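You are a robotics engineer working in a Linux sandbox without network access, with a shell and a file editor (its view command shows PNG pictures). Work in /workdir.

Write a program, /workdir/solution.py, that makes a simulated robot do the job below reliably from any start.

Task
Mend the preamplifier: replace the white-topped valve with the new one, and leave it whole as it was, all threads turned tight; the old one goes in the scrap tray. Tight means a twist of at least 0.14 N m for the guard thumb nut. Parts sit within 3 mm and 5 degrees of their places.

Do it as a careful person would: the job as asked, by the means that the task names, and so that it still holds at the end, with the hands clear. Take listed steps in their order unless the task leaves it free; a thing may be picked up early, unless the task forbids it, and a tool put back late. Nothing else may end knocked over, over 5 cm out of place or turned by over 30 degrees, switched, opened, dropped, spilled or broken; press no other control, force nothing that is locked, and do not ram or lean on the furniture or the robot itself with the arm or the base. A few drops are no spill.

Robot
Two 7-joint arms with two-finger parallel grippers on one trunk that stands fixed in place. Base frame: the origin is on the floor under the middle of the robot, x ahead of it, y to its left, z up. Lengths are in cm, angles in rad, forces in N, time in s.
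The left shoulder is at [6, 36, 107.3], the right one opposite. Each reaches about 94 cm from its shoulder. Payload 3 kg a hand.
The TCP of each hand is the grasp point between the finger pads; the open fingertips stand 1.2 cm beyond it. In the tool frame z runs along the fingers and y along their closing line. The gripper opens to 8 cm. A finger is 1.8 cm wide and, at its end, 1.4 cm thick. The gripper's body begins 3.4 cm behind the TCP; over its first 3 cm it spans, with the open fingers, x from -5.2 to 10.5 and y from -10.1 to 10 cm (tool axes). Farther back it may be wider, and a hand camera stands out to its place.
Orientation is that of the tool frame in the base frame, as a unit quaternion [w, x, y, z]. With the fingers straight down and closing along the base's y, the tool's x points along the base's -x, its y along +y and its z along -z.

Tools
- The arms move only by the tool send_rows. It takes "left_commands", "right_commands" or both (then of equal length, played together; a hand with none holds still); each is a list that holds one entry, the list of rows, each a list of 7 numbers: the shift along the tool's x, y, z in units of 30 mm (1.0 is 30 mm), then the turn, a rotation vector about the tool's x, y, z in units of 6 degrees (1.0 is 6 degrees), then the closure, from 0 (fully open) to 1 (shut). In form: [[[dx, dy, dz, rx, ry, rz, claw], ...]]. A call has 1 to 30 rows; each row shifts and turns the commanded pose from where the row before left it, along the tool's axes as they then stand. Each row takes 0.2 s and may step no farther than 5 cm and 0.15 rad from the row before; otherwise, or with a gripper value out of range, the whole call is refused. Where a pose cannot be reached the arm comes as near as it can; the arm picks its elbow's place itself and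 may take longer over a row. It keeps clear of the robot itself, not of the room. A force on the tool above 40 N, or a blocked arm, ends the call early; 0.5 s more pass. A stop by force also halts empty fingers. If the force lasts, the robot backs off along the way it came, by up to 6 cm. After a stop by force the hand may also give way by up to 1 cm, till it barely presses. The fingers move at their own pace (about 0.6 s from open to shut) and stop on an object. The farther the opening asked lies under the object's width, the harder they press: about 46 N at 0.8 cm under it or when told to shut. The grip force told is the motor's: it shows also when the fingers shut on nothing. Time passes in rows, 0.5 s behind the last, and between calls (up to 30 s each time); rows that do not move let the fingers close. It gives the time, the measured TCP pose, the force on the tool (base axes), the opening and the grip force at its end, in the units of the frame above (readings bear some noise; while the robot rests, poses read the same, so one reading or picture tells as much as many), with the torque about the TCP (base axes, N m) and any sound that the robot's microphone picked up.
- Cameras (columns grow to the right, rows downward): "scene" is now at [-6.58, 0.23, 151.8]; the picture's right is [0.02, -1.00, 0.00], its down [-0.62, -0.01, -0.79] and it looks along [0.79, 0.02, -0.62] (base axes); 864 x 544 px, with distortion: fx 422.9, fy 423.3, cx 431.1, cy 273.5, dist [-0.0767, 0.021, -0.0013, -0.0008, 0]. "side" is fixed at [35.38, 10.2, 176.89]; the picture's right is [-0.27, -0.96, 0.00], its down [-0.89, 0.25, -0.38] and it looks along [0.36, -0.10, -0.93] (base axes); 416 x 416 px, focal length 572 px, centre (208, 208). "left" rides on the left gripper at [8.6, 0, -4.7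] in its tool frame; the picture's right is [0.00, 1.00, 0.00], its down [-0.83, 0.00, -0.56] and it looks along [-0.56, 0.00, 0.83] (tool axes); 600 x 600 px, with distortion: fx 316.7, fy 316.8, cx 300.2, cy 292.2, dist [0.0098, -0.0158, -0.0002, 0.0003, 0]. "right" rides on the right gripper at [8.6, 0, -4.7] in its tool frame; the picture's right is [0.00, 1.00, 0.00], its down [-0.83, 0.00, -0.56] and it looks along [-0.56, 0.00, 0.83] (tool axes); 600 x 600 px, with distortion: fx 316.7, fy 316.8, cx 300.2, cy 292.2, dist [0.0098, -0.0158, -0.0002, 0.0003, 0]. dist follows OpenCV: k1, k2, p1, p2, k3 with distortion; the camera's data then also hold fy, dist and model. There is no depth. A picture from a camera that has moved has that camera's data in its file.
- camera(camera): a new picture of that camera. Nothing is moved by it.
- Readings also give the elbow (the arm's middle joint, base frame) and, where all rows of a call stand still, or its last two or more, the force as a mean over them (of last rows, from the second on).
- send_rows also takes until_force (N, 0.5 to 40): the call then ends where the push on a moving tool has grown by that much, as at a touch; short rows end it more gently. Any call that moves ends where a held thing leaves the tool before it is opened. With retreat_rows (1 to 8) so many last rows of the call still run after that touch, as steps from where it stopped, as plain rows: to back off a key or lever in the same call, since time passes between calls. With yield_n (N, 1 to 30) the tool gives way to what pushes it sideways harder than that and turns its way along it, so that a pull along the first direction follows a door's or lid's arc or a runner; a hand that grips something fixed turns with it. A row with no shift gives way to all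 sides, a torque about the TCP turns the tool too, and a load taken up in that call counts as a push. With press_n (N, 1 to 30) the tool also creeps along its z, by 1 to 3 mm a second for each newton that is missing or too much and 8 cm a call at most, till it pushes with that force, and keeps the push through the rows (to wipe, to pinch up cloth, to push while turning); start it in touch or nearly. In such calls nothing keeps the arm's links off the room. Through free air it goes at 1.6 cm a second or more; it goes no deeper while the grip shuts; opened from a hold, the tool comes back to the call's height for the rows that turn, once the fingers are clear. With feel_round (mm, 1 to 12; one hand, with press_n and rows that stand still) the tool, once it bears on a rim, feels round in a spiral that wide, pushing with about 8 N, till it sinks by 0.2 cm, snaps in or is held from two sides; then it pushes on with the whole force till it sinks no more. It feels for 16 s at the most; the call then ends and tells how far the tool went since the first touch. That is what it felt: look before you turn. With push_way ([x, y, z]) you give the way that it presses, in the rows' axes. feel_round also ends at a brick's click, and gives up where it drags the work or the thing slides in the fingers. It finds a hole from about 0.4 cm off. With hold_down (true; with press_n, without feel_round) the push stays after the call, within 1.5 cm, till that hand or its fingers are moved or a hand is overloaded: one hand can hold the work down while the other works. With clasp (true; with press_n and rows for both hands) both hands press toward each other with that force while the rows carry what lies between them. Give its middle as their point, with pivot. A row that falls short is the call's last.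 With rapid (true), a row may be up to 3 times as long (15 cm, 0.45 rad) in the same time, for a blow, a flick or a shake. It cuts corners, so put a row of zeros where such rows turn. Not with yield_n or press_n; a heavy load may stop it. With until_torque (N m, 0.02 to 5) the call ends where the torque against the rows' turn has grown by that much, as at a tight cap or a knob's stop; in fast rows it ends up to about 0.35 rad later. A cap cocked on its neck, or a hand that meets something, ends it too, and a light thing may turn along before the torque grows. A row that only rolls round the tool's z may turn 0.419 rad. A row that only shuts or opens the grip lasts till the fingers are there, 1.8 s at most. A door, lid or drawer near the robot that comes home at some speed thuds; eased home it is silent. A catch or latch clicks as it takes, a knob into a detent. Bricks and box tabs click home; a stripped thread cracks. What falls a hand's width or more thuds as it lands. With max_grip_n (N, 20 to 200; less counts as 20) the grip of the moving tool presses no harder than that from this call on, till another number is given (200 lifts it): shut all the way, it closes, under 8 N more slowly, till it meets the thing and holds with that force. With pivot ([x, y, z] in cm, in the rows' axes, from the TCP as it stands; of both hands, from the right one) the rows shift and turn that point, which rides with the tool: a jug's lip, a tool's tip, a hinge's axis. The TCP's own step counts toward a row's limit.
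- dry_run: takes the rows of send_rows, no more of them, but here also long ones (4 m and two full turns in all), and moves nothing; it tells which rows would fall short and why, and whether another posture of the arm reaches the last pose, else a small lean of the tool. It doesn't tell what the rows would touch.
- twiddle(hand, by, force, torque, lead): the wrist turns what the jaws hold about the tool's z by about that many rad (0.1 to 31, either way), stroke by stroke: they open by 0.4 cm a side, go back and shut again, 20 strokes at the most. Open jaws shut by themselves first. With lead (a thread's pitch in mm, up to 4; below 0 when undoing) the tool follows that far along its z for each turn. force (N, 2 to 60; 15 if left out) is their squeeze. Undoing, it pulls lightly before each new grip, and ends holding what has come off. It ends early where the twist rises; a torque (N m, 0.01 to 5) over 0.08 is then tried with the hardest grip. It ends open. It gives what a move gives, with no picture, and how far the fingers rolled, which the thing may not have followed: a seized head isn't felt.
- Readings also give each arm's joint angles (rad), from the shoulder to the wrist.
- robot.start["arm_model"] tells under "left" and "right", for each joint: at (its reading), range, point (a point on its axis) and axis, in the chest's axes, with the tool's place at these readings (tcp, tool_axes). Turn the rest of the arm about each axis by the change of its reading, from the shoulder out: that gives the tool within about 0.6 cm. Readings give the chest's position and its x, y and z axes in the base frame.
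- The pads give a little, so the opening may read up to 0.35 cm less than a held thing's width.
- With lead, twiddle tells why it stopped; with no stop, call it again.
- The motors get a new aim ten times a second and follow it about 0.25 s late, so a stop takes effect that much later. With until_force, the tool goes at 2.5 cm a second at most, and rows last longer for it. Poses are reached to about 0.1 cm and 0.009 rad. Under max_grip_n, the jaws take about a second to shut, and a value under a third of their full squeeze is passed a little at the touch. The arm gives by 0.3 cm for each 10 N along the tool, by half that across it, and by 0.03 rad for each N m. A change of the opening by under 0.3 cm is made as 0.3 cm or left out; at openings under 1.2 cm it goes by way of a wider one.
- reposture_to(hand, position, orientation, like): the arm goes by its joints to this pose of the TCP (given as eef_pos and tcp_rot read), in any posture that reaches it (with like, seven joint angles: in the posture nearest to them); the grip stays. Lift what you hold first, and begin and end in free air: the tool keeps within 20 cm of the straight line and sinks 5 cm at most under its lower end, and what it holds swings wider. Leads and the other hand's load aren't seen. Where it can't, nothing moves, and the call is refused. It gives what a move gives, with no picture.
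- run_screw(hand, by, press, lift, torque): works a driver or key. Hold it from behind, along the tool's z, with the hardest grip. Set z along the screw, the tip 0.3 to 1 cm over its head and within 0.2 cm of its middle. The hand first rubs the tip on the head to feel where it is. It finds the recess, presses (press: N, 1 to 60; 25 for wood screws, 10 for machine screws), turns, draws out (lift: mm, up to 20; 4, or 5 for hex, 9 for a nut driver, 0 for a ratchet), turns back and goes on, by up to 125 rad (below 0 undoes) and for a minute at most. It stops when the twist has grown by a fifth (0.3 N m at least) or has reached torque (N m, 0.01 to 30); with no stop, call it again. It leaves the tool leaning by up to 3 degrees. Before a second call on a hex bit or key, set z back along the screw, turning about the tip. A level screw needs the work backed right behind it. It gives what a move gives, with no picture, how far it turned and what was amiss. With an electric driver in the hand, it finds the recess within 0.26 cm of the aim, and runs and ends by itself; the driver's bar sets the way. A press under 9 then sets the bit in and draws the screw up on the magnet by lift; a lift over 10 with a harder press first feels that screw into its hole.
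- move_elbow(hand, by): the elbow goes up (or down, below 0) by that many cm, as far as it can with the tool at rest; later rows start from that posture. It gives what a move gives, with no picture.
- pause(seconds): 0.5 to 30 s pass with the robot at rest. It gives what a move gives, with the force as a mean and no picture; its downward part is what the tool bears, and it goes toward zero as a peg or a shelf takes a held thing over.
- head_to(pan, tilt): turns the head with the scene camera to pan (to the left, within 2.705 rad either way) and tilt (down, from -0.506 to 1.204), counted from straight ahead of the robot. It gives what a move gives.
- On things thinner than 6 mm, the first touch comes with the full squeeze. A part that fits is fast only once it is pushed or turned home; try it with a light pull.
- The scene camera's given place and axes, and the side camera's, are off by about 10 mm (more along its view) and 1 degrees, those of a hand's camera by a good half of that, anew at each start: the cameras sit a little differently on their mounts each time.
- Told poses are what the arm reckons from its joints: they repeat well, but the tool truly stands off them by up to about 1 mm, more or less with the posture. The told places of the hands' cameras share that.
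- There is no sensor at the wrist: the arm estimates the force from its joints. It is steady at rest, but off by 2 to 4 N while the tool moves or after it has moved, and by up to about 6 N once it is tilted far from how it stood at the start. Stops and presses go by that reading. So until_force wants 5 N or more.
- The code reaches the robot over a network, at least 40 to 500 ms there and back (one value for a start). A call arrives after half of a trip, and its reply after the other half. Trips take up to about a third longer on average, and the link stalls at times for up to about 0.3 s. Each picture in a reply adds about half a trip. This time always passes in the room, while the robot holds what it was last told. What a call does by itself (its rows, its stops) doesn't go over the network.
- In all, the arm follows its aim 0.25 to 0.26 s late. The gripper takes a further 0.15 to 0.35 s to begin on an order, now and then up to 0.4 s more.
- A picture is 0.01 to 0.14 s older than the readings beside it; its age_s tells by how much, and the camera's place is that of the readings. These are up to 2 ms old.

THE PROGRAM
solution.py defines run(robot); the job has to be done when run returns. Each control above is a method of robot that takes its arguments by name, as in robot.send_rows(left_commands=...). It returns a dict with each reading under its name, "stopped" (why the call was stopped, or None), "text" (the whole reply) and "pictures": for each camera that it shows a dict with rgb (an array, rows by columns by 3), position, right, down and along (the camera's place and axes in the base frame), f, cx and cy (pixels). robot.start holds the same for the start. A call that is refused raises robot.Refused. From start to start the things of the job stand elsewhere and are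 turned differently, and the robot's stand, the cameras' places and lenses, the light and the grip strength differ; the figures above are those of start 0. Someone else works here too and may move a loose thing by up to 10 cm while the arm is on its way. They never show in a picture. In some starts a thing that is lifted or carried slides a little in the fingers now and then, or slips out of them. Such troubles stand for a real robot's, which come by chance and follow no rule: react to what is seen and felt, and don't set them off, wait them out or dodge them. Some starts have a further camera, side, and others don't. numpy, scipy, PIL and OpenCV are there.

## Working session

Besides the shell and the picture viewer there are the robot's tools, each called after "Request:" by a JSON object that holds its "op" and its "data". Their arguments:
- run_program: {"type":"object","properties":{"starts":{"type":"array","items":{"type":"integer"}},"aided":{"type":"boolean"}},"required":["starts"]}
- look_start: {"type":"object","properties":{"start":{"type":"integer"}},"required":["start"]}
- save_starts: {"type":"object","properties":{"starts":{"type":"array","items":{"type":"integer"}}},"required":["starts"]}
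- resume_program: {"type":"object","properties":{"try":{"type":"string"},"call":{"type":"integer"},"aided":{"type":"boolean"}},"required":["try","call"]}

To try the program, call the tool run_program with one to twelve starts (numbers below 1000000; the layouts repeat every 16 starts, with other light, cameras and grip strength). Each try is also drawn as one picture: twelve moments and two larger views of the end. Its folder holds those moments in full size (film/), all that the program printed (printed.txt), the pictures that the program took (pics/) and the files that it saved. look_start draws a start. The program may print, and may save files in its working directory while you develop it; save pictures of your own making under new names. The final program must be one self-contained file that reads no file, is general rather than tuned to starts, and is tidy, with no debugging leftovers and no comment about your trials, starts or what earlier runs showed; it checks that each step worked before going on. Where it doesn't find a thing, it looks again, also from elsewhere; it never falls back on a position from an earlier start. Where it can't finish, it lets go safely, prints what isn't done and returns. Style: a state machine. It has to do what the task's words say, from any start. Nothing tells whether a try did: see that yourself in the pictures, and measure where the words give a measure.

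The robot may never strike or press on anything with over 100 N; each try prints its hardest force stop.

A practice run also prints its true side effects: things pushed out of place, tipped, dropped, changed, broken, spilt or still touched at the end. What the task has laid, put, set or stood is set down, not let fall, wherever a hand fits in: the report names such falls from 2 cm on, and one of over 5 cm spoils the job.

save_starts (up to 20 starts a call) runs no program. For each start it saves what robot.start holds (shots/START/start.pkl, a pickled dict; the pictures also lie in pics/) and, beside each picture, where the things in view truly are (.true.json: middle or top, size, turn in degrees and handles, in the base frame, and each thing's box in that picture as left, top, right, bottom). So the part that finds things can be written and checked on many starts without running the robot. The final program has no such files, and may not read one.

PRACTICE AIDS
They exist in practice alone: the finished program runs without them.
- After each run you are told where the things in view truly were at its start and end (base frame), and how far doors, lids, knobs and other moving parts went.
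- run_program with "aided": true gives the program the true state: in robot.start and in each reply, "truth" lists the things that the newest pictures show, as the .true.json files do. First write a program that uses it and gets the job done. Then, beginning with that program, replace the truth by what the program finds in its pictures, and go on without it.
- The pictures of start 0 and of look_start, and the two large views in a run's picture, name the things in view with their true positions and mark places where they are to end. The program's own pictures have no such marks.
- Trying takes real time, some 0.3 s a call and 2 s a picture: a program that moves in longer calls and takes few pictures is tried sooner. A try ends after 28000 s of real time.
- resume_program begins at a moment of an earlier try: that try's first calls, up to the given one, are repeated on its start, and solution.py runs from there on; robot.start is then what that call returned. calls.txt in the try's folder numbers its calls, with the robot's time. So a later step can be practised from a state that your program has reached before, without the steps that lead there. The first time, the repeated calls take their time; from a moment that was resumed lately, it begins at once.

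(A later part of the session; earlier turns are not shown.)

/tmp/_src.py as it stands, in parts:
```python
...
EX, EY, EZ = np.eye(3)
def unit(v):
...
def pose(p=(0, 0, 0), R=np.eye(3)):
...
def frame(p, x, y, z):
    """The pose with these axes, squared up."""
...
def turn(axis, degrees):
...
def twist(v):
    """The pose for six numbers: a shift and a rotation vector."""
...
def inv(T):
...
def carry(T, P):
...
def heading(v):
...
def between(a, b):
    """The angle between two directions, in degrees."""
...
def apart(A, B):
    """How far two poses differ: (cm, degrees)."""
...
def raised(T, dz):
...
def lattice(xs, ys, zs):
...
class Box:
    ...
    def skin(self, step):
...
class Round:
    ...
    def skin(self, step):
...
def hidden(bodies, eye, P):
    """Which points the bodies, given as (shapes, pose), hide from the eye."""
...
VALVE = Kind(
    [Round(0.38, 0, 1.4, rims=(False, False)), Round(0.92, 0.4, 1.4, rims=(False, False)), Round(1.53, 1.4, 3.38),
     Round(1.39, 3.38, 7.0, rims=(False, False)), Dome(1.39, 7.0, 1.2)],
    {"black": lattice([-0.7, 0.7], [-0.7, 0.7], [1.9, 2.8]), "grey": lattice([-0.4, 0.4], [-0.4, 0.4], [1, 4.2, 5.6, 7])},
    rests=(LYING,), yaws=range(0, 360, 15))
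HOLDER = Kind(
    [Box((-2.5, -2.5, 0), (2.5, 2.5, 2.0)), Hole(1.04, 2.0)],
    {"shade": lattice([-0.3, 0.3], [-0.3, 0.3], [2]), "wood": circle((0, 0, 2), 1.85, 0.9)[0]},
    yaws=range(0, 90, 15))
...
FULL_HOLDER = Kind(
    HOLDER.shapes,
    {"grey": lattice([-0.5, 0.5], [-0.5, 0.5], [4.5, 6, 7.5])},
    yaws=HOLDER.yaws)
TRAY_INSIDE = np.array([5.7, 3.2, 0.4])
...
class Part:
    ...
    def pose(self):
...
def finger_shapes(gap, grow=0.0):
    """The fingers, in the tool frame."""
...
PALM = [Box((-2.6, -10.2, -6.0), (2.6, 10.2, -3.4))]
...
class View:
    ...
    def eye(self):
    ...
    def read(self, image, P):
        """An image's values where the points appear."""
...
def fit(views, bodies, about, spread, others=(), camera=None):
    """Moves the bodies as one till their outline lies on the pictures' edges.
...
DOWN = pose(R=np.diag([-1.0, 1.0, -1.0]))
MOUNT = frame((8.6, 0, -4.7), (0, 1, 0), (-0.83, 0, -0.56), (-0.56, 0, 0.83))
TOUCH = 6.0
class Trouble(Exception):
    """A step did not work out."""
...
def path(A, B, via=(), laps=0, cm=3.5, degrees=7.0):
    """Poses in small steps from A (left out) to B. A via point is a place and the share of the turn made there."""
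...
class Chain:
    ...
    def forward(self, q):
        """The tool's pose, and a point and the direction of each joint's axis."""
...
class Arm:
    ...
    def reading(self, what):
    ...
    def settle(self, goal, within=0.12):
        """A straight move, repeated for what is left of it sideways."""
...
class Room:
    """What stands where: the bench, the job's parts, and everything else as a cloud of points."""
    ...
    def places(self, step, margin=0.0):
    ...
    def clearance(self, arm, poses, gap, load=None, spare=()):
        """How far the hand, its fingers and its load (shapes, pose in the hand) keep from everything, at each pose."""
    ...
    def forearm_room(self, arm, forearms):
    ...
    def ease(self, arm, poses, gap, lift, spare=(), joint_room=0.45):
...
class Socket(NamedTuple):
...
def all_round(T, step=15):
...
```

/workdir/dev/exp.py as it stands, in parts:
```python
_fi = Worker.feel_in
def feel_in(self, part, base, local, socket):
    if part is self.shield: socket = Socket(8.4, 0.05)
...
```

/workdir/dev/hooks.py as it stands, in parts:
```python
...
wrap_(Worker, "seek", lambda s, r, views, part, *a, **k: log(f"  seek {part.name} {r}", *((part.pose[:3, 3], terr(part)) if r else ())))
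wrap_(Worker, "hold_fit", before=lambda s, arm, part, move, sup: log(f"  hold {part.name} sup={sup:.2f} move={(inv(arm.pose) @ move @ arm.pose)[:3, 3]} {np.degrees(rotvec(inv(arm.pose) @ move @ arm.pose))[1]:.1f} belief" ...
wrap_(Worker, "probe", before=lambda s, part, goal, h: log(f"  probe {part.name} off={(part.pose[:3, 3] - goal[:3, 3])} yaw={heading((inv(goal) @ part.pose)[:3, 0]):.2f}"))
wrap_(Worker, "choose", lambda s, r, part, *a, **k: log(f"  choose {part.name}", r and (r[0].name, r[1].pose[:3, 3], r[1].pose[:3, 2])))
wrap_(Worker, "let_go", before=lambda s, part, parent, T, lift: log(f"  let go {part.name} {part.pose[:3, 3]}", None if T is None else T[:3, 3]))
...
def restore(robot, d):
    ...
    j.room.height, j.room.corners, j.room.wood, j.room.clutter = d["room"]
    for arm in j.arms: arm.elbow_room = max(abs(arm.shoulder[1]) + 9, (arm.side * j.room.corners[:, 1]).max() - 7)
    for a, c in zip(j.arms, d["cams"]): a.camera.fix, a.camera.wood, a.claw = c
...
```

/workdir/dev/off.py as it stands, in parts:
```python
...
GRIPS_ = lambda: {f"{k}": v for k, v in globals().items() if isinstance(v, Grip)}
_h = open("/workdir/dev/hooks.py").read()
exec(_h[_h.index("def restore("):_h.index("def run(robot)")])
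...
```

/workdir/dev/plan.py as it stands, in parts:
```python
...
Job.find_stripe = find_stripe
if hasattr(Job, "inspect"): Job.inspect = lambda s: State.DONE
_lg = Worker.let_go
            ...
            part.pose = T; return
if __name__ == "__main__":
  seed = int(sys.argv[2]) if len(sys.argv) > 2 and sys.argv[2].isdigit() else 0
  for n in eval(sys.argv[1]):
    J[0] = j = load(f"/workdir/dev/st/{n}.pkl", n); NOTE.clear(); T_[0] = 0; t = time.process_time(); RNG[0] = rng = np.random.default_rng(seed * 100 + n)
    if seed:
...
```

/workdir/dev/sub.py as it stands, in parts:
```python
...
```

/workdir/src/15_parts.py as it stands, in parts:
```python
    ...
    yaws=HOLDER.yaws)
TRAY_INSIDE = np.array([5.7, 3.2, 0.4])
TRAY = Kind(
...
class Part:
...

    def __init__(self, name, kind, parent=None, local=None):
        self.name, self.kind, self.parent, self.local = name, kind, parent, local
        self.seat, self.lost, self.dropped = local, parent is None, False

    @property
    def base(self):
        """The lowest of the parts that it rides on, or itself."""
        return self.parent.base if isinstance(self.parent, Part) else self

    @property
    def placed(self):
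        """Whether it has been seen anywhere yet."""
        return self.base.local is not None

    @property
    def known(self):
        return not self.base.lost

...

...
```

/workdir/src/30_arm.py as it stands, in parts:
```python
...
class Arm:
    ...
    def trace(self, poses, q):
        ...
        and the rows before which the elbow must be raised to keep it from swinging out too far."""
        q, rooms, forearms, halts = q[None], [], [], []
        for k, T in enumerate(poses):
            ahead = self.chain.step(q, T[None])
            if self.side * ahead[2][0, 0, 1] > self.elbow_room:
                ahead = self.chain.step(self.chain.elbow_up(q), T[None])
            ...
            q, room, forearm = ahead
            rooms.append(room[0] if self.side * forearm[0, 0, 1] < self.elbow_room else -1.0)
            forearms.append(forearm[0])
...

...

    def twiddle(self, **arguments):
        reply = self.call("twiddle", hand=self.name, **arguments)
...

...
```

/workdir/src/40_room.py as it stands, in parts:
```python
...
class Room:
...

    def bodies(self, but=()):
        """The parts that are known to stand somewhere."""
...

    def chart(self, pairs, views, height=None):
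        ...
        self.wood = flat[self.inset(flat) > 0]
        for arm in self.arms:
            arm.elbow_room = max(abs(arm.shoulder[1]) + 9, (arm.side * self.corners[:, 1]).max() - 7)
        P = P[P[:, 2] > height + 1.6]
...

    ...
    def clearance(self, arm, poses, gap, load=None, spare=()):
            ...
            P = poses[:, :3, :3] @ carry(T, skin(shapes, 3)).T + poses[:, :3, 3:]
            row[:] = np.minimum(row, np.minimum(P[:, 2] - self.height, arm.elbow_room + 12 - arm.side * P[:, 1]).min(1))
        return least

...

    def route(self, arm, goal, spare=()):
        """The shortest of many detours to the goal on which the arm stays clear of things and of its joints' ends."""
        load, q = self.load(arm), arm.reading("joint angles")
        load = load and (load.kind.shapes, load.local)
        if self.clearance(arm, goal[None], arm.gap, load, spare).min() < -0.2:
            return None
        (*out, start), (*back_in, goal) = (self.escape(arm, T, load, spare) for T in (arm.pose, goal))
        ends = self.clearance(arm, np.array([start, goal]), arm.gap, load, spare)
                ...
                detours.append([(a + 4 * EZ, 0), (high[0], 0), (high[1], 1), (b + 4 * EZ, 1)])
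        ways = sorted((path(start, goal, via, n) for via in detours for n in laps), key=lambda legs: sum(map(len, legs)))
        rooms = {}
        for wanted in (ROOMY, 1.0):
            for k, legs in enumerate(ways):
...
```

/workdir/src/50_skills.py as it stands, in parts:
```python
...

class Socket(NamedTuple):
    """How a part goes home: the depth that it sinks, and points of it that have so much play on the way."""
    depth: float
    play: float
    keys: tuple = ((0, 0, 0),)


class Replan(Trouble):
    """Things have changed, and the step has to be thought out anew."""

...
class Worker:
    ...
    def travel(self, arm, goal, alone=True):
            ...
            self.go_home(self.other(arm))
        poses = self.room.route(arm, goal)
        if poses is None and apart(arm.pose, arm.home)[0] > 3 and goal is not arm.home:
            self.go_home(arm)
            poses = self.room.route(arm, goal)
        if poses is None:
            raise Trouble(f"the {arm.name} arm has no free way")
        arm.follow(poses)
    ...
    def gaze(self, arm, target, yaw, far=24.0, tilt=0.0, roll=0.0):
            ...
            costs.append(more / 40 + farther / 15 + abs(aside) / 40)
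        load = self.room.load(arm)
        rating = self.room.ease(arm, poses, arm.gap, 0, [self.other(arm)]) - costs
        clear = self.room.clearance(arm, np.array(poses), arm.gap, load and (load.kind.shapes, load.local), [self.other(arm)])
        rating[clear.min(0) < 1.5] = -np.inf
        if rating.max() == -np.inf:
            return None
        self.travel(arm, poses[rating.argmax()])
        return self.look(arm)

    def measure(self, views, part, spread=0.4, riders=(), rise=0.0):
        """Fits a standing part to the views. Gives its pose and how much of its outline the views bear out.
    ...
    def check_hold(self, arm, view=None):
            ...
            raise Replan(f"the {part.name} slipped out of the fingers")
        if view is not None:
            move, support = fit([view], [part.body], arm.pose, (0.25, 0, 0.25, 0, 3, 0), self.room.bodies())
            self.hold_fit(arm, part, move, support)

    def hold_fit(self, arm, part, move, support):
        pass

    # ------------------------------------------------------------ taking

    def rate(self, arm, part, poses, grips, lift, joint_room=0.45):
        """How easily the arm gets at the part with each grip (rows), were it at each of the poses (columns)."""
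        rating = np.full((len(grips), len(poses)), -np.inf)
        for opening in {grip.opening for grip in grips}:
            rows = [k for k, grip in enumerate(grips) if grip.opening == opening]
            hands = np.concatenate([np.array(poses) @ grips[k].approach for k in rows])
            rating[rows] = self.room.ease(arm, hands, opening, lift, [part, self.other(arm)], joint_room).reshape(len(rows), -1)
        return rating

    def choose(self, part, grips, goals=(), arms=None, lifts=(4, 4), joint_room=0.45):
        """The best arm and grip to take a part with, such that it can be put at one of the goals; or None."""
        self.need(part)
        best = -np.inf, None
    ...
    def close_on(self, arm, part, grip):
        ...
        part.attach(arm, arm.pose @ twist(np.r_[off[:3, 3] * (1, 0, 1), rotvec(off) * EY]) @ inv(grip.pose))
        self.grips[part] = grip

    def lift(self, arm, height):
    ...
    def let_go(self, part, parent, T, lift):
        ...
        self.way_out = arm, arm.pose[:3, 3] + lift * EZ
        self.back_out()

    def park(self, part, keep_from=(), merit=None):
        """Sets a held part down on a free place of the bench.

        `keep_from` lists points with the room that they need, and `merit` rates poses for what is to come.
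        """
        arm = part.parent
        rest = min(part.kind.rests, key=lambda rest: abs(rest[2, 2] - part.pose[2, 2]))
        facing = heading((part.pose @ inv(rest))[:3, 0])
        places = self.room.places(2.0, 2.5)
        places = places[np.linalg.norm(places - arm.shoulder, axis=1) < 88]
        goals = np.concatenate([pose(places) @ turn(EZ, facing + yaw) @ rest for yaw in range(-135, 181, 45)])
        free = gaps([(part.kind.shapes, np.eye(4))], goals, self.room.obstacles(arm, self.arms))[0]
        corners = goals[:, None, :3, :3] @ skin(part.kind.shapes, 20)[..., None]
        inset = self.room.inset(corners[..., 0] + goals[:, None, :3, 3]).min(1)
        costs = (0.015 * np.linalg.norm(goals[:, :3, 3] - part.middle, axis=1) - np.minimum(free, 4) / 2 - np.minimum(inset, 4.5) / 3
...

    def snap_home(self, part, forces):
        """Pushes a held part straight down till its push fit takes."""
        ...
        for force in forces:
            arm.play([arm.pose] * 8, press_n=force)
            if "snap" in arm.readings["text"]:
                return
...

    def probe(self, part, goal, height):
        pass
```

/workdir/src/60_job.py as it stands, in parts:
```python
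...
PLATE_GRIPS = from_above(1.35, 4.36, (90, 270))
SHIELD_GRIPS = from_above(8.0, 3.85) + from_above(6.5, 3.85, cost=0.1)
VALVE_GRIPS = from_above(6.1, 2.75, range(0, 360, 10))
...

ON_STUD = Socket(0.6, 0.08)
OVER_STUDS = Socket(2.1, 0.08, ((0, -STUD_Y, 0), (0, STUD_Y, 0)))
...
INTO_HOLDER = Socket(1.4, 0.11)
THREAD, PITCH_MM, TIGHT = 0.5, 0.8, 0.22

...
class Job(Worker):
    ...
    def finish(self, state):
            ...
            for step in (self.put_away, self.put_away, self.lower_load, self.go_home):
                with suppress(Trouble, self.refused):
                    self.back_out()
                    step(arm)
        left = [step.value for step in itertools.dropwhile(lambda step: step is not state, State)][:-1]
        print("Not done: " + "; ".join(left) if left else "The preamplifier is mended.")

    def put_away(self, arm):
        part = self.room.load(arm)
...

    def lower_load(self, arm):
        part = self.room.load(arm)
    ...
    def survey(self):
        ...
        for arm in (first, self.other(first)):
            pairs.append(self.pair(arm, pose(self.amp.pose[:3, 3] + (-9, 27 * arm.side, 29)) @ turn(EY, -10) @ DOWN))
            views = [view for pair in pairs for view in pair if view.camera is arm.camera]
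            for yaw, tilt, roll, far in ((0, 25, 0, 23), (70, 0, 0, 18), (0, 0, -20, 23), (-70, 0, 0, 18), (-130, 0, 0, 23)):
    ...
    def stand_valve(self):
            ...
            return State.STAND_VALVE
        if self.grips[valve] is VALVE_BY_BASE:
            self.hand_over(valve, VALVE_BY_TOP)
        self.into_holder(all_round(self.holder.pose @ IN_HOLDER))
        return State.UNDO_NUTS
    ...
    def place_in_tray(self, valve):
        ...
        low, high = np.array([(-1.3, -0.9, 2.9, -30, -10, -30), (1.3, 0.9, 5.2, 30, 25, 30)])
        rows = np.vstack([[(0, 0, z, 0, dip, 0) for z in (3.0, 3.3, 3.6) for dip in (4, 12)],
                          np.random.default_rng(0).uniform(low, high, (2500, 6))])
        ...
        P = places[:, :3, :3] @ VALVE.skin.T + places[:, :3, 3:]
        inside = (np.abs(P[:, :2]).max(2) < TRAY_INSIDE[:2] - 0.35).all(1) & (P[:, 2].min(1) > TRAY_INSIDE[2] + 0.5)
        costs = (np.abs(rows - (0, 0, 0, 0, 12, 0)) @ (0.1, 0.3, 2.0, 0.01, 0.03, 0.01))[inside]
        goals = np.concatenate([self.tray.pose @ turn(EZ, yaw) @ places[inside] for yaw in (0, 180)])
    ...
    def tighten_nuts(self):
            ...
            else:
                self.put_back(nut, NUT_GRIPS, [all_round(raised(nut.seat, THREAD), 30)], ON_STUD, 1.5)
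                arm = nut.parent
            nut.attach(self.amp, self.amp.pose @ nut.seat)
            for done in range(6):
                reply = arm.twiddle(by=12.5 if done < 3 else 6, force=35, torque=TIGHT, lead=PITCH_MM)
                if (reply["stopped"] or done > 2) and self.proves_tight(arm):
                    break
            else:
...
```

```bash
cd /workdir && python3 - <<'EOF'
exec(open("/workdir/dev/sub.py").read())
# ---- parts
sub(15,'''        self.seat, self.lost, self.dropped = local, parent is None, False
''','''        self.seat, self.lost, self.dropped, self.pull = local, parent is None, False, EZ
''')
# ---- arm
sub(30,'''        q, rooms, forearms, halts = q[None], [], [], []
''','''        q, rooms, forearms, halts = q[None], [], [], []
        limit = max(self.elbow_room, self.side * self.chain.forward(q)[1][0, 3, 1] + 0.3)
''')
sub(30,'''            if self.side * ahead[2][0, 0, 1] > self.elbow_room:''','''            if self.side * ahead[2][0, 0, 1] > limit:''')
sub(30,'''forearm[0, 0, 1] < self.elbow_room else -1.0)''','''forearm[0, 0, 1] < limit else -1.0)''')
sub(30,'''    def twiddle(self''','''    def press(self, force, rows, **options):
        """Pushes straight down for a while."""
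        self.play([self.pose] * rows, press_n=force, push_way=(-self.pose[2, :3]).tolist(), **options)

    def twiddle(self''')
sub(30,'''    @property
    def body(self):''','''    @property
    def down(self):
        """The way that weight pulls along the finger pads, in the tool frame."""
        return unit(self.pose[2, :3] * (-1, 0, -1))

    @property
    def side_room(self):
        """How far out to its side the hand may go."""
        return self.elbow_room + 14

    @property
    def body(self):''')
# ---- room
sub(40,"(arm.side * self.corners[:, 1]).max() - 7)","(arm.side * self.corners[:, 1]).max() - 9.5)")
sub(40,"arm.elbow_room + 12 - arm.side","arm.side_room - arm.side")
sub(40,'''    def bodies(self, but=()):''','''    def burden(self, arm):
        """The shapes of the hand's load and their pose in the hand, or None."""
        part = self.load(arm)
        return part and (part.kind.shapes, part.local)

    def bodies(self, but=()):''')
sub(40,'''    def route(self, arm, goal, spare=()):
        """The shortest of many detours to the goal on which the arm stays clear of things and of its joints' ends."""
        load, q = self.load(arm), arm.reading("joint angles")
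        load = load and (load.kind.shapes, load.local)
        if self.clearance(arm, goal[None], arm.gap, load, spare).min() < -0.2:
            return None
''','''    def wriggle(self, arm):
        """Small shifts and turns that give the hand and the joints more room."""
        dice, load = np.random.default_rng(0), self.burden(arm)
        poses, q = [arm.pose], arm.reading("joint angles")
        for _ in range(14):
            trials = poses[-1] @ twist(dice.uniform(-1, 1, (150, 6)) * np.repeat((1.0, 0.06), 3) * np.sign(np.arange(150))[:, None])
            postures, room, forearms = arm.chain.step(np.tile(q, (150, 1)), trials)
            free = np.minimum(self.clearance(arm, trials, arm.gap, load), 4)
            merit = (free.min(0) + 0.3 * free.sum(0) + 12 * np.minimum(room, 0.5) + 0.1 * trials[:, 2, 3]
                     + np.minimum(self.forearm_room(arm, forearms), 3) + np.minimum(arm.elbow_room - 3 - arm.side * forearms[:, 0, 1], 0))
            best = np.where((free >= np.minimum(free[:, :1], 1.0)).all(0), merit, -np.inf).argmax()
            poses, q = [*poses, trials[best]], postures[best]
        return poses[1:]

    def overhang(self, poses):
        """How much nearer to the bench's edge, or beyond it, a way goes than its ends are."""
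        inset = np.minimum(self.inset(poses[:, :3, 3]), 4)
        return min(inset[0], inset[-1]) - inset.min()

    def route(self, arm, goal, spare=()):
        """The shortest of many detours to the goal on which the arm stays clear of things and of its joints' ends.

        A load is kept over the bench where that can be done.
        """
        load, q = self.burden(arm), arm.reading("joint angles")
''')
sub(40,'''        ways = sorted((path(start, goal, via, n) for via in detours for n in laps), key=lambda legs: sum(map(len, legs)))
''','''        ways = sorted((path(start, goal, via, n) for via in detours for n in laps),
                      key=lambda legs: sum(map(len, legs)) + (5 * self.overhang(np.concatenate(legs)) if load else 0))
''')
# ---- skills
span(50,'class Socket(','class Replan','''class Socket(NamedTuple):
    """How a part goes home: the depth that it sinks, and how it is turned (degrees) for each try."""
    depth: float
    turns: tuple = (0, 0, 0)


''')
span(50,'''        poses = self.room.route(arm, goal)
        if poses is None and''','''        if poses is None:
            raise Trouble(f"the {arm.name} arm has no free way")''','''        if self.room.clearance(arm, goal[None], arm.gap, self.room.burden(arm)).min() < -0.2:
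            raise Trouble(f"the {arm.name} hand has no room where it is to go")
        poses = self.room.route(arm, goal)
        if poses is None:
            arm.play(self.room.wriggle(arm), until_force=2 * TOUCH)
            poses = self.room.route(arm, goal)
        if poses is None and goal is not arm.home:
            self.go_home(arm)
            poses = self.room.route(arm, goal)
''')
sub(50,'''        load = self.room.load(arm)
        rating = self.room.ease(arm, poses, arm.gap, 0, [self.other(arm)]) - costs
        clear = self.room.clearance(arm, np.array(poses), arm.gap, load and (load.kind.shapes, load.local), [self.other(arm)])
        rating[clear.min(0) < 1.5] = -np.inf
        if rating.max() == -np.inf:
            return None
        self.travel(arm, poses[rating.argmax()])
        return self.look(arm)
''','''        rating = self.roominess(arm, np.array(poses)) - costs
        if rating.max() == -np.inf:
            return None
        self.travel(arm, poses[rating.argmax()])
        return self.look(arm)

    def roominess(self, arm, poses):
        """Rates poses in free air for the hand as it is."""
        clear = self.room.clearance(arm, poses, arm.gap, self.room.burden(arm), [self.other(arm)]).min(0)
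        return np.where(clear < 1.5, -np.inf, self.room.ease(arm, poses, arm.gap, 0, [self.other(arm)]))

    def vantage(self, arm, T, part):
        """A pose near T from which the camera sees enough of a part past the fingers and their load."""
        moves = carry(turn(EZ, heading((T @ MOUNT)[:3, 2])), lattice((0, -2, -4, -7, -10, 3), (0, -5, 5), (0, 3)))
        poses = pose(moves) @ T
        P = (carry(part.pose, part.kind.skin[::3]) - poses[:, None, :3, 3]) @ T[:3, :3]
        Q = carry(inv(MOUNT), P)
        covered = hidden([(PALM + finger_shapes(arm.gap), np.eye(4)), self.room.burden(arm)], MOUNT[:3, 3], P)
        share = ((np.abs(Q[..., :2]) < 0.85 * Q[..., 2:]).all(-1) & ~covered).mean(1)
        rating = self.roominess(arm, poses) / 10 + np.minimum(share, 0.6) - 0.025 * np.linalg.norm(moves, axis=1)
        return poses[rating.argmax()]
''')
span(50,'''        if view is not None:
            move, support = fit([view], [part.body], arm.pose''','''    # ------------------------------------------------------------ taking''','''        if view is not None:
            part.local = pose(self.slide(arm, part, view)) @ part.local
            part.pull = arm.down

    def slide(self, arm, part, view):
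        """How far a load has slid along the finger pads. It goes the way it is pulled now, or was when last seen."""
        axes, best = frame((0, 0, 0), np.cross(EY, arm.down), EY, arm.down), (0.25, np.zeros(3))
        ways = [arm.down] + [part.pull] * (between(arm.down, part.pull) > 20)
        for guess in [np.zeros(3), *(far * way for way in ways for far in (0.7, 1.4, 2.1))]:
            about = arm.pose @ pose(guess) @ axes
            move, support = fit([view], [(part.kind.shapes, arm.pose @ pose(guess) @ part.local)], about,
                                (0.1, 0.1, 0.3, 1.5, 1.5, 1.5), self.room.bodies())
            slid = (inv(arm.pose @ axes) @ move @ about)[:3, 3]
            best = max(best, (support - 0.12 * guess.any(), slid), key=lambda option: option[0])
        return carry(axes, best[1] * (np.abs(best[1]) > (0.35, np.inf, 0.22)))

    def has_slid(self, part):
        """How far a held part is from where it was gripped."""
        return np.linalg.norm((part.local @ self.grips[part].pose)[:3, 3])

''')
sub(50,'''        self.grips[part] = grip
''','''        self.grips[part], part.pull = grip, arm.down
''')
span(50,'    def feel_in(','    def snap_home','''    def line_up(self, part, base, local, height):
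        """Looks at `base` afresh and holds a part at a height over its place there."""
        arm = part.parent
        self.travel(arm, self.vantage(arm, raised(base.pose @ local @ inv(part.local), height + 1.6), base))
        T, support = self.measure([self.review(arm, base)], base, 0.1)
        if support > 0.3:
            base.pose = T
        hand = base.pose @ local @ inv(part.local)
        if apart(arm.pose, raised(hand, height + 1.6))[0] > 2.5:
            self.travel(arm, raised(hand, height + 1.6))
        arm.settle(raised(hand, height + 1.6), 0.5)
        self.way_out = arm, arm.pose[:3, 3]
        arm.settle(raised(hand, height), 0.06)

    def sink(self, part, goal, within):
        """Lowers a held part; where it lands on a rim, it feels round for the way in. Tells whether it went down."""
        arm = part.parent
        height = lambda: part.pose[2, 3] - goal[2, 3]
        for _ in range(4):
            before = height()
            arm.feel(raised(arm.pose, -height() - 0.5))
            for step in (lambda: arm.press(8, 5), lambda: self.look(arm), lambda: arm.press(9, 2, feel_round=4)):
                self.check_hold(arm)
                if height() < within:
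                    return True
                step()
            self.check_hold(arm)
            if height() < within or height() > before - 0.25:
                break
        return height() < within

    def feel_in(self, part, base, local, socket):
        """Lowers a held part into its place on `base`, and gives its pose there."""
        self.need(base)
        for yaw in socket.turns:
            self.line_up(part, base, local @ turn(EZ, yaw), socket.depth + 0.4)
            if self.sink(part, base.pose @ local, min(socket.depth / 2, 0.5)):
                return base.pose @ local
            self.back_out()
        raise Trouble(f"the {part.name} does not go into its place")

''')
sub(50,"            arm.play([arm.pose] * 8, press_n=force)\n","            arm.press(force, 8)\n")
sub(50,'''
    def probe(self, part, goal, height):
        pass
''','')
# ---- job
span(60,'ON_STUD = ','THREAD, PITCH','''ON_STUD = Socket(0.6)
OVER_STUDS = Socket(2.1, (0, 0.7, -0.7, 1.4, -1.4))
OVER_VALVE = Socket(8.4)
INTO_SOCKET = Socket(1.4, (0, 14, -14))
INTO_HOLDER = Socket(1.4)
''')
sub(60,"SHIELD_GRIPS = from_above(8.0, 3.85) + from_above(6.5, 3.85, cost=0.1)","SHIELD_GRIPS = from_above(6.2, 3.85) + from_above(7.5, 3.85, cost=0.6)")
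sub(60,'''        self.back_out()
        views = [view for part in self.room.parts if part.lost and part.dropped for view in self.look_below(part, self.seats(part))]
        self.holder.kind = FULL_HOLDER if self.riders(self.holder) else HOLDER
        if state is not State.SURVEY and (not isinstance(trouble, Replan) or any(part.lost for part in self.room.parts)):
            self.take_stock(self.amp.pose[:3, 3], views)
''','''        self.back_out()
        if state is State.SURVEY or isinstance(trouble, Replan) and not any(part.lost for part in self.room.parts):
            return
        self.try_each(self.put_in_seat, self.put_on_bench)
        fallen = [part for part in self.room.parts if part.lost and part.dropped]
        views = [view for part in fallen for view in self.look_below(part, self.seats(part))]
        self.holder.kind = FULL_HOLDER if self.riders(self.holder) else HOLDER
        self.take_stock(self.amp.pose[:3, 3], views)

    def try_each(self, *steps):
        for arm, step in itertools.product(self.arms, steps):
            with suppress(Trouble, self.refused):
                self.back_out()
                step(arm)
        self.back_out()
''')
span(60,'''        for arm in self.arms:
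            for step in (self.put_away''','''        left = [''','''        with suppress(Trouble, self.refused):
            self.try_each(self.put_in_seat, self.put_on_bench, self.put_on_bench, self.lower_load, self.go_home)
''')
span(60,'    def put_away(','    def lower_load','''    def put_in_seat(self, arm):
        """Stands a valve that is held by its top in the holder or the socket."""
        part = self.room.load(arm)
        upright = part and part.kind is VALVE and self.grips[part].pose[2, 2] < -0.99
        for base, local in self.seats(part)[::-1] if upright else ():
            goal = self.best_goal(part, all_round(base.pose @ local, 15 if base is self.holder else 360), 4)
            if base.known and goal is not None:
                return self.let_go(part, base, self.feel_in(part, base, inv(base.pose) @ goal, INTO_HOLDER), 5)

    def put_on_bench(self, arm):
        if self.room.load(arm):
            self.set_aside(self.room.load(arm))

''')
sub(60,'''            pairs.append(self.pair(arm, pose(self.amp.pose[:3, 3] + (-9, 27 * arm.side, 29)) @ turn(EY, -10) @ DOWN))
''','''            aside = min(27, arm.side_room - 15.5 - arm.side * self.amp.pose[1, 3]) * arm.side
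            pairs.append(self.pair(arm, pose(self.amp.pose[:3, 3] + (-9, aside, 29)) @ turn(EY, -10) @ DOWN))
''')
sub(60,'''        if self.grips[valve] is VALVE_BY_BASE:
            self.hand_over(valve, VALVE_BY_TOP)
        self.into_holder''','''        if self.has_slid(valve) > 0.7 and self.grips[valve] is not VALVE_BY_TOP:
            self.lay_handier(valve, ways)
            return State.STAND_VALVE
        if self.grips[valve] is VALVE_BY_BASE:
            self.hand_over(valve, VALVE_BY_TOP)
        self.into_holder''')
sub(60,'''        inside = (np.abs(P[:, :2]).max(2) < TRAY_INSIDE[:2] - 0.35).all(1) & (P[:, 2].min(1) > TRAY_INSIDE[2] + 0.5)
''','''        fingers = carry(inv(valve.local), skin(finger_shapes(VALVE_BY_BASE.opening), 9))
        inside = ((np.abs(P[:, :2]).max(2) < TRAY_INSIDE[:2] - 0.35).all(1) & (P[:, 2].min(1) > TRAY_INSIDE[2] + 0.5)
                  & ((places[:, 2, :3] @ fingers.T).min(1) + places[:, 2, 3] > TRAY_RIM + 0.35))
''')
sub(15,"TRAY_INSIDE = np.array([5.7, 3.2, 0.4])","TRAY_INSIDE, TRAY_RIM = np.array([5.7, 3.2, 0.4]), 2.4")
sub(60,"for z in (3.0, 3.3, 3.6) for dip in (4, 12)]","for z in np.arange(3.0, 4.0, 0.1) for dip in (4, 8, 12)]")
sub(60,'''                self.put_back(nut, NUT_GRIPS, [all_round(raised(nut.seat, THREAD), 30)], ON_STUD, 1.5)
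                arm = nut.parent
''','''                self.put_back(nut, NUT_GRIPS, [all_round(raised(nut.seat, THREAD), 30)], ON_STUD, 1.5)
                arm = nut.parent
                if self.has_slid(nut) > 0.3:
                    hand = nut.pose @ self.grips[nut].pose
                    arm.jaws(self.grips[nut].opening)
                    arm.move(hand)
''')
sub("/workdir/dev/hooks.py","max() - 7)","max() - 9.5)")
span("/workdir/dev/hooks.py",'wrap_(Worker, "hold_fit"','wrap_(Worker, "choose"','''wrap_(Worker, "slide", lambda s, r, arm, part, view: log(f"  {'SLIDE' if r.any() else 'hold'} {part.name} move={r} belief", terr(part, None, arm.pose)))
wrap_(Worker, "sink", lambda s, r, part, goal, w: log(f"  sink {part.name} {r} off={(part.pose[:3, 3] - goal[:3, 3])} yaw={heading((inv(goal) @ part.pose)[:3, 0]):.2f}"))
wrap_(Worker, "vantage", lambda s, r, arm, T, part: apart(r, T)[0] > 0.1 and log(f"  vantage {part.name} {(r[:3, 3] - T[:3, 3])}"))
wrap_(Room, "wriggle", lambda s, r, arm: log(f"  WRIGGLE {arm.name} {apart(arm.pose, r[-1])}"))
wrap_(Arm, "press", lambda s, r, force, rows, **o: o and log(f"  felt round {s.readings['text'].split('first touch: ')[-1][:22].split(chr(10))[0]}"))
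''')
sub("/workdir/dev/plan.py",'''if hasattr(Job, "inspect")''','''_v = Worker.vantage
def vantage(s, arm, T, part):
    r = _v(s, arm, T, part)
    if apart(r, T)[0] > 0.1: NOTE.append(f"V{part.name[0]}{(r[:3, 3] - T[:3, 3]).round().astype(int).tolist()}".replace(" ", ""))
    return r
Worker.vantage = vantage
_w = Room.wriggle
Room.wriggle = lambda s, arm: (NOTE.append("WRIGGLE"), _w(s, arm))[1]
if hasattr(Job, "inspect")''')
EOF
export OMP_NUM_THREADS=1; (python3 dev/plan.py "range(0,8)" > /tmp/p1.txt 2>&1 & python3 dev/plan.py "range(8,16)" > /tmp/p2.txt 2>&1; wait); cat /tmp/p1.txt /tmp/p2.txt | cut -c1-400
```

```text
0 cpu 21 t 321 Vh[-4,6,0] l:new WRIGGLE l:left@[-2,23] r:right@[0,-37] l:guard@[0,31] l:shield@[-2,41] r:old elb l:new l:shield Vp[-5,0,0] l:guard 
1 cpu 16 t 296 Vh[-5,9,0] l:new l:left@[0,27] l:right@[-2,-15] l:guard@[2,41] l:shield@[4,-19] repost r:old elb elb l:new l:shield Vp[-5,0,0] l:guard 
2 cpu 22 t 323 l:new@[1,28] Vh[-4,6,0] elb l:new l:left@[-2,34] repost r:right@[6,-42] l:guard@[0,44] l:shield@[6,14] r:old elb l:new l:shield Vp[-5,0,0] l:guard 
3 cpu 16 t 303 Vh[-8,3,0] elb l:new l:left@[-2,21] l:right@[-2,-15] l:guard@[0,29] l:shield@[-2,15] r:old elb l:new l:shield Vp[-5,0,0] l:guard repost 
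4 cpu 21 t 310 Vh[-4,6,0] elb l:new WRIGGLE l:left@[-2,22] r:right@[0,-36] l:guard@[0,30] l:shield@[4,22] r:old elb l:new l:shield Vp[-5,0,0] l:guard repost 
5 cpu 33 t 323 l:new@[0,24] Vh[-10,4,0] elb l:new WRIGGLE l:left@[0,24] l:right@[-2,30] l:guard@[0,44] l:shield@[-2,-14] repost r:old elb l:new l:shield Vp[-5,0,0] l:guard 
6 cpu 41 t 351 DRAG[-3.15  1.52] l:new@[0,-22] elb l:new l:left@[-2,25] l:right@[-2,-19] l:guard@[0,45] l:shield@[-2,33] repost r:old l:new l:shield Vp[-5,0,0] l:guard 
7 cpu 24 t 291 Vh[-5,7,0] l:new l:left@[0,23] l:right@[-2,-21] l:guard@[2,31] l:shield@[2,-15] repost r:old elb elb l:new l:shield Vp[-5,0,0] l:guard 
8 cpu 18 t 300 l:new@[1,26] Vh[-6,6,0] l:new l:left@[0,28] l:right@[-2,-18] l:guard@[0,36] l:shield@[-2,22] r:old elb l:new l:shield Vp[-5,0,0] l:guard 
9 cpu 33 t 345 l:new@[0,24] Vh[-6,8,0] elb WRIGGLE l:new WRIGGLE repost l:left@[-2,28] r:right@[0,-40] l:guard@[0,36] l:shield@[-2,22] r:old elb l:new l:shield Vp[-5,0,0] l:guard 
10 cpu 28 t 325 l:new@[1,23] Vh[-4,6,0] elb l:new l:left@[0,25] l:right@[-2,-15] l:guard@[0,33] l:shield@[-2,43] r:old elb l:new l:shield Vp[-5,0,0] l:guard 
11 cpu 24 t 303 l:new@[-2,27] Vh[-2,1,0] l:new l:left@[-2,23] l:right@[-2,-21] l:guard@[2,31] l:shield@[-2,-15] repost r:old elb l:new l:shield Vp[-5,0,0] l:guard 
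12 cpu 16 t 299 Vh[-4,6,0] elb l:new l:left@[-2,24] l:right@[-2,30] l:guard@[0,46] l:shield@[-2,36] r:old elb l:new l:shield Vp[-5,0,0] l:guard 
13 cpu 19 t 288 Vh[-10,4,0] l:new l:left@[-2,26] l:right@[-2,-20] l:guard@[0,36] l:shield@[-2,-14] r:old elb nogaze130 l:new l:shield Vp[-5,0,0] l:guard 
14 cpu 13 t 287 Vh[-3,7,0] elb l:new l:left@[0,29] l:right@[-2,35] l:guard@[0,45] l:shield@[-2,23] r:old elb l:new l:shield Vp[-5,0,0] l:guard 
15 cpu 36 t 351 l:new@[1,30] Vh[-4,5,0] l:new WRIGGLE l:left@[0,32] r:right@[6,-36] l:guard@[0,40] l:shield@[0,26] r:old elb l:new l:shield Vp[-5,0,0] l:guard 
```

```bash
cd /workdir && export OMP_NUM_THREADS=1; python3 dev/plan.py "[9]" v 2>&1 | head -42 | cut -c1-120
```

```text
    left 15 [70.2 27.9 85.1] yaw -37 lean 13 room 0.74 clear 2.6
    left 7 [70.2 27.9 82.1] yaw -37 lean 13 room 0.93 clear 2.3
    left 10 [70.2 27.9 84.5] yaw -37 lean 13 room 0.93 clear 2.7
    left 2 [70.2 27.9 85.1] yaw -37 lean 13 room 0.98 clear 2.7
    left 8 [68.8 23.6 86.1] yaw 8 lean 13 room 0.97 clear 3.5
    left 8 [68.8 23.6 82.8] yaw 8 lean 13 room 0.92 clear 3.4
    left 6 [68.8  23.6  82.05] yaw 8 lean 13 room 0.91 clear 2.7
    left 5 [68.8  23.6  86.05] yaw 8 lean 13 room 0.93 clear 3.7
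    left 30 [51.42 28.06 93.05] yaw -144 lean 0 room 0.28 clear 6.0
    left 13 [73.87 24.38 85.64] yaw -171 lean 2 room 0.38 clear 2.0
    left 9 [73.87 24.38 81.64] yaw -171 lean 2 room 0.41 clear 2.2
    left 10 [73.87 24.38 84.04] yaw -171 lean 2 room 0.41 clear 2.4
    left 3 [73.87 24.38 85.64] yaw -171 lean 2 room 0.42 clear 2.3
    left 30 [ 65.6   23.93 108.7 ] yaw -16 lean 43 room 0.43 clear 2.1
    left 26 [ 63.73  22.2  102.7 ] yaw 119 lean 90 room 0.59 clear 6.0
    left 5 [66.98 21.42 90.7 ] yaw 119 lean 90 room 0.12 clear 5.1
    left 14 [ 57.48  24.44 101.31] yaw -106 lean 100 room 0.15 clear 4.4
    left 15 [73.35 13.72 90.7 ] yaw 130 lean 90 room 0.08 clear 5.1
    left 2 [73.35 13.72 89.1 ] yaw -50 lean 90 room 0.07 clear 2.9
    left 10 [73.35 13.72 87.35] yaw -50 lean 90 room 0.07 clear 1.7
    left 6 [73.35 13.72 92.35] yaw -50 lean 90 room 0.07 clear 2.2
    left 14 [ 63.52  21.04 103.63] yaw -115 lean 99 room 0.12 clear 4.1
    left 27 [ 48.    36.02 118.31] yaw 0 lean 0 room 0.37 clear 6.0
    left 27 [ 71.01   5.58 100.  ] yaw -180 lean 0 room 0.81 clear 6.0
    left 9 [71.01  5.58 96.  ] yaw -180 lean 0 room 0.84 clear 6.0
    left 10 [71.01  5.58 98.4 ] yaw -180 lean 0 room 0.85 clear 6.0
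    left 2 [71.01  5.58 99.  ] yaw -180 lean 0 room 0.85 clear 6.0
    left 13 [69.29 27.99 85.6 ] yaw -135 lean 0 room 0.83 clear 2.4
    left 8 [69.29 27.99 82.3 ] yaw -135 lean 0 room 1.11 clear 3.1
    left 6 [69.29 27.99 81.55] yaw -135 lean 0 room 1.10 clear 3.4
    left 5 [69.29 27.99 85.55] yaw -135 lean 0 room 1.12 clear 2.8
    left 21 [ 48.    36.02 118.31] yaw -0 lean 0 room 0.77 clear 3.6
    right 14 [ 71.04  -5.62 100.  ] yaw 0 lean 0 room 0.82 clear 6.0
    right 9 [71.04 -5.62 96.  ] yaw 0 lean 0 room 0.84 clear 6.0
    right 10 [71.04 -5.62 98.4 ] yaw 0 lean 0 room 0.85 clear 6.0
    right 2 [71.04 -5.62 99.  ] yaw 0 lean 0 room 0.85 clear 6.0
    right 15 [ 71.29 -40.01  85.6 ] yaw 0 lean 0 room 0.83 clear 6.0
    right 8 [ 71.29 -40.01  82.3 ] yaw 0 lean 0 room 1.07 clear 5.5
    right 6 [ 71.29 -40.01  81.55] yaw 0 lean 0 room 1.06 clear 2.7
    right 5 [ 71.29 -40.01  85.55] yaw 0 lean 0 room 1.08 clear 5.8
    right 13 [ 47.98 -35.98 118.31] yaw -0 lean 0 room 0.79 clear 6.0
    left 15 [71.02 -0.02 98.77] yaw -90 lean 0 room 0.68 clear 6.0
```

```bash
cd /workdir && python3 - <<'EOF'
exec(open("/workdir/dev/sub.py").read())
span(50,'    def roominess(','    def measure(','''    def vantage(self, arm, part):
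        """A pose a short straight move away from which the camera sees enough of a part past the fingers and their load."""
        T, load = arm.pose, self.room.burden(arm)
        moves = carry(turn(EZ, heading((T @ MOUNT)[:3, 2])), lattice((0, -2, -4, -7, -10, 3), (0, -5, 5), (0, 3, -1)))
        poses = pose(moves) @ T
        P = (carry(part.pose, part.kind.skin[::3]) - poses[:, None, :3, 3]) @ T[:3, :3]
        Q = carry(inv(MOUNT), P)
        covered = hidden([(PALM + finger_shapes(arm.gap), np.eye(4)), load], MOUNT[:3, 3], P)
        share = ((np.abs(Q[..., :2]) < 0.85 * Q[..., 2:]).all(-1) & ~covered).mean(1)
        free = np.min([self.room.clearance(arm, pose(u * moves) @ T, arm.gap, load) for u in (0.3, 0.65, 1)], (0, 1))
        _, room, forearms = arm.chain.step(np.tile(arm.reading("joint angles"), (len(poses), 1)), poses)
        margins = np.array([free - 1.5, room - 0.1, self.room.forearm_room(arm, forearms), arm.elbow_room - arm.side * forearms[:, 0, 1]])
        rating = np.minimum(share, 0.6) - 0.025 * np.linalg.norm(moves, axis=1)
        return poses[np.where((margins >= np.minimum(margins[:, :1], 0)).all(0), rating, -np.inf).argmax()]

''')
sub(50,'''        rating = self.roominess(arm, np.array(poses)) - costs
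''','''        rating = self.room.ease(arm, poses, arm.gap, 0, [self.other(arm)]) - costs
        clear = self.room.clearance(arm, np.array(poses), arm.gap, self.room.burden(arm), [self.other(arm)])
        rating[clear.min(0) < 1.5] = -np.inf
''')
span(50,'''        self.travel(arm, self.vantage(''','''    def sink(''','''        hand = lambda: base.pose @ local @ inv(part.local)
        self.travel(arm, raised(hand(), height + 1.6))
        arm.settle(self.vantage(arm, base), 0.5)
        T, support = self.measure([self.review(arm, base)], base, 0.1)
        if support > 0.3:
            base.pose = T
        arm.settle(raised(hand(), height + 1.6), 0.5)
        self.way_out = arm, arm.pose[:3, 3]
        arm.settle(raised(hand(), height), 0.06)

''')
span(50,'''        poses = self.room.route(arm, goal)
        if poses is None:
            arm.play(self.room.wriggle''','''        if poses is None:
            raise Trouble(f"the {arm.name} arm has no free way")''','''        poses = self.room.route(arm, goal)
        if poses is None and (goal is arm.home or self.room.load(arm)):
            arm.play(self.room.wriggle(arm), until_force=2 * TOUCH)
            poses = self.room.route(arm, goal)
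        if poses is None and goal is not arm.home:
            self.go_home(arm)
            poses = self.room.route(arm, goal)
''')
sub("/workdir/dev/hooks.py",'''lambda s, r, arm, T, part: apart(r, T)[0] > 0.1 and log(f"  vantage {part.name} {(r[:3, 3] - T[:3, 3])}")''','''lambda s, r, arm, part: apart(r, arm.pose)[0] > 0.1 and log(f"  vantage {part.name} {(r[:3, 3] - arm.pose[:3, 3])}")''')
sub("/workdir/dev/plan.py",'''def vantage(s, arm, T, part):
    r = _v(s, arm, T, part)''','''def vantage(s, arm, part):
    r = _v(s, arm, part); T = arm.pose''')
EOF
export OMP_NUM_THREADS=1; (python3 dev/plan.py "range(0,8)" > /tmp/p1.txt 2>&1 & python3 dev/plan.py "range(8,16)" > /tmp/p2.txt 2>&1; wait); cat /tmp/p1.txt /tmp/p2.txt | sed -E 's/ l:left.*r:old/ ../' | cut -c1-300
```

```text
0 cpu 22 t 322 Vh[-4,6,-1] l:new .. elb l:new l:shield Vp[-5,0,0] l:guard 
1 cpu 17 t 300 Vh[-5,9,0] l:new .. elb elb l:new l:shield Vp[-5,0,0] l:guard 
2 cpu 25 t 326 l:new@[1,28] Vh[-4,6,0] l:new .. elb l:new l:shield Vp[-5,0,0] l:guard 
3 cpu 19 t 308 Vh[-8,3,0] l:new .. elb l:new l:shield Vp[-5,0,0] l:guard 
4 cpu 19 t 310 elb Vh[-4,6,0] l:new .. elb l:new l:shield Vp[-5,0,0] l:guard 
5 cpu 32 t 324 l:new@[0,24] elb Vh[-1,9,-1] l:new .. elb l:new l:shield Vp[-5,0,0] l:guard 
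6 cpu 45 t 352 DRAG[-3.15  1.52] l:new@[0,-22] elb l:new .. l:new l:shield Vp[-5,0,0] l:guard 
7 cpu 28 t 297 Vh[-5,7,0] l:new .. elb elb l:new l:shield Vp[-5,0,0] l:guard 
8 cpu 20 t 302 l:new@[1,26] Vh[-6,3,-1] l:new .. elb l:new l:shield Vp[-5,0,0] l:guard 
9 cpu 38 t 355 l:new@[0,24] Vh[-6,8,0] l:new WRIGGLE .. elb l:new l:shield Vp[-5,0,0] l:guard repost 
10 cpu 31 t 328 l:new@[1,23] elb Vh[-4,6,0] l:new .. elb l:new l:shield Vp[-5,0,0] l:guard 
11 cpu 26 t 304 l:new@[-2,27] l:new .. elb l:new l:shield Vp[-5,0,0] l:guard 
12 cpu 18 t 300 l:new .. elb l:new l:shield Vp[-5,0,0] l:guard 
13 cpu 23 t 293 Vh[-7,7,-1] l:new .. elb nogaze130 l:new l:shield Vp[-5,0,0] l:guard 
14 cpu 15 t 290 elb Vh[-3,7,0] l:new .. elb l:new l:shield Vp[-5,0,0] l:guard 
15 cpu 36 t 351 l:new@[1,30] Vh[-4,5,0] l:new .. elb l:new l:shield Vp[-5,0,0] l:guard 
```

```bash
cd /workdir && cat > /tmp/t.py <<'EOF'
import sys
src=open("/workdir/dev/plan.py").read()
exec(src[:src.index('if __name__')])
s=open("/workdir/src/50_skills.py").read()
f=s[s.index("    def vantage("):s.index("    def measure(")].replace("        return poses[np.where","        ok=(margins >= np.minimum(margins[:, :1], 0)).all(0); k=np.where(ok, rating, -np.inf).argmax(); print(part.name, self.room.load(arm).name, 'share0 %.2f chosen %.2f best %.2f'%(share[0],share[k],share.max()), 'ok',ok.sum(), margins[:,0], (margins>=np.minimum(margins[:, :1], 0)).sum(1), file=sys.stderr)\n        return poses[np.where")
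import textwrap; exec(textwrap.dedent(f)); Worker.vantage=vantage
for n in eval(sys.argv[1]):
    J[0]=j=load(f"/workdir/dev/st/{n}.pkl",n); print("layout",n,file=sys.stderr)
    if n==12: j.run(State.STAND_VALVE)
    else:
        st=State.STAND_VALVE
        while st is State.STAND_VALVE: st=j.stand_valve()
EOF
export OMP_NUM_THREADS=1; python3 /tmp/t.py "[11,12,6,5,9,8]"
```

```text
The preamplifier is mended.layout 11
holder new valve share0 1.00 chosen 1.00 best 1.00 ok 25 [-0.27  0.55 22.12 16.93] [25 54 54 54]
layout 12
holder new valve share0 0.26 chosen 0.26 best 1.00 ok 12 [ 0.5   0.58 14.07  2.51] [26 54 54 36]
preamplifier new valve share0 0.81 chosen 0.81 best 0.98 ok 13 [ 0.83  0.6  27.8  27.79] [14 51 54 54]
preamplifier shield share0 0.84 chosen 0.84 best 0.99 ok 27 [ 0.57  0.51 34.75 25.31] [30 51 54 54]
preamplifier guard plate share0 0.34 chosen 0.61 best 0.69 ok 42 [ 0.62  0.55 32.57 24.49] [48 48 54 54]
preamplifier right nut share0 0.97 chosen 0.97 best 1.00 ok 46 [ 0.6   0.36 32.8  29.09] [53 47 54 54]
preamplifier left nut share0 1.00 chosen 1.00 best 1.00 ok 53 [ 0.6   0.67 32.8  24.  ] [53 54 54 54]
layout 6
holder new valve share0 0.89 chosen 0.89 best 1.00 ok 32 [ 0.5   0.96 23.8  29.03] [32 54 54 54]
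layout 5
holder new valve share0 0.08 chosen 0.57 best 0.87 ok 34 [ 0.5   0.63 11.36 10.77] [34 54 54 54]
layout 9
holder new valve share0 0.08 chosen 0.68 best 0.84 ok 31 [ 0.5   0.04 10.16 28.75] [31 51 54 54]
layout 8
holder new valve share0 0.22 chosen 0.54 best 1.00 ok 12 [ 0.5   0.73 13.05 16.46] [12 54 54 54]
```

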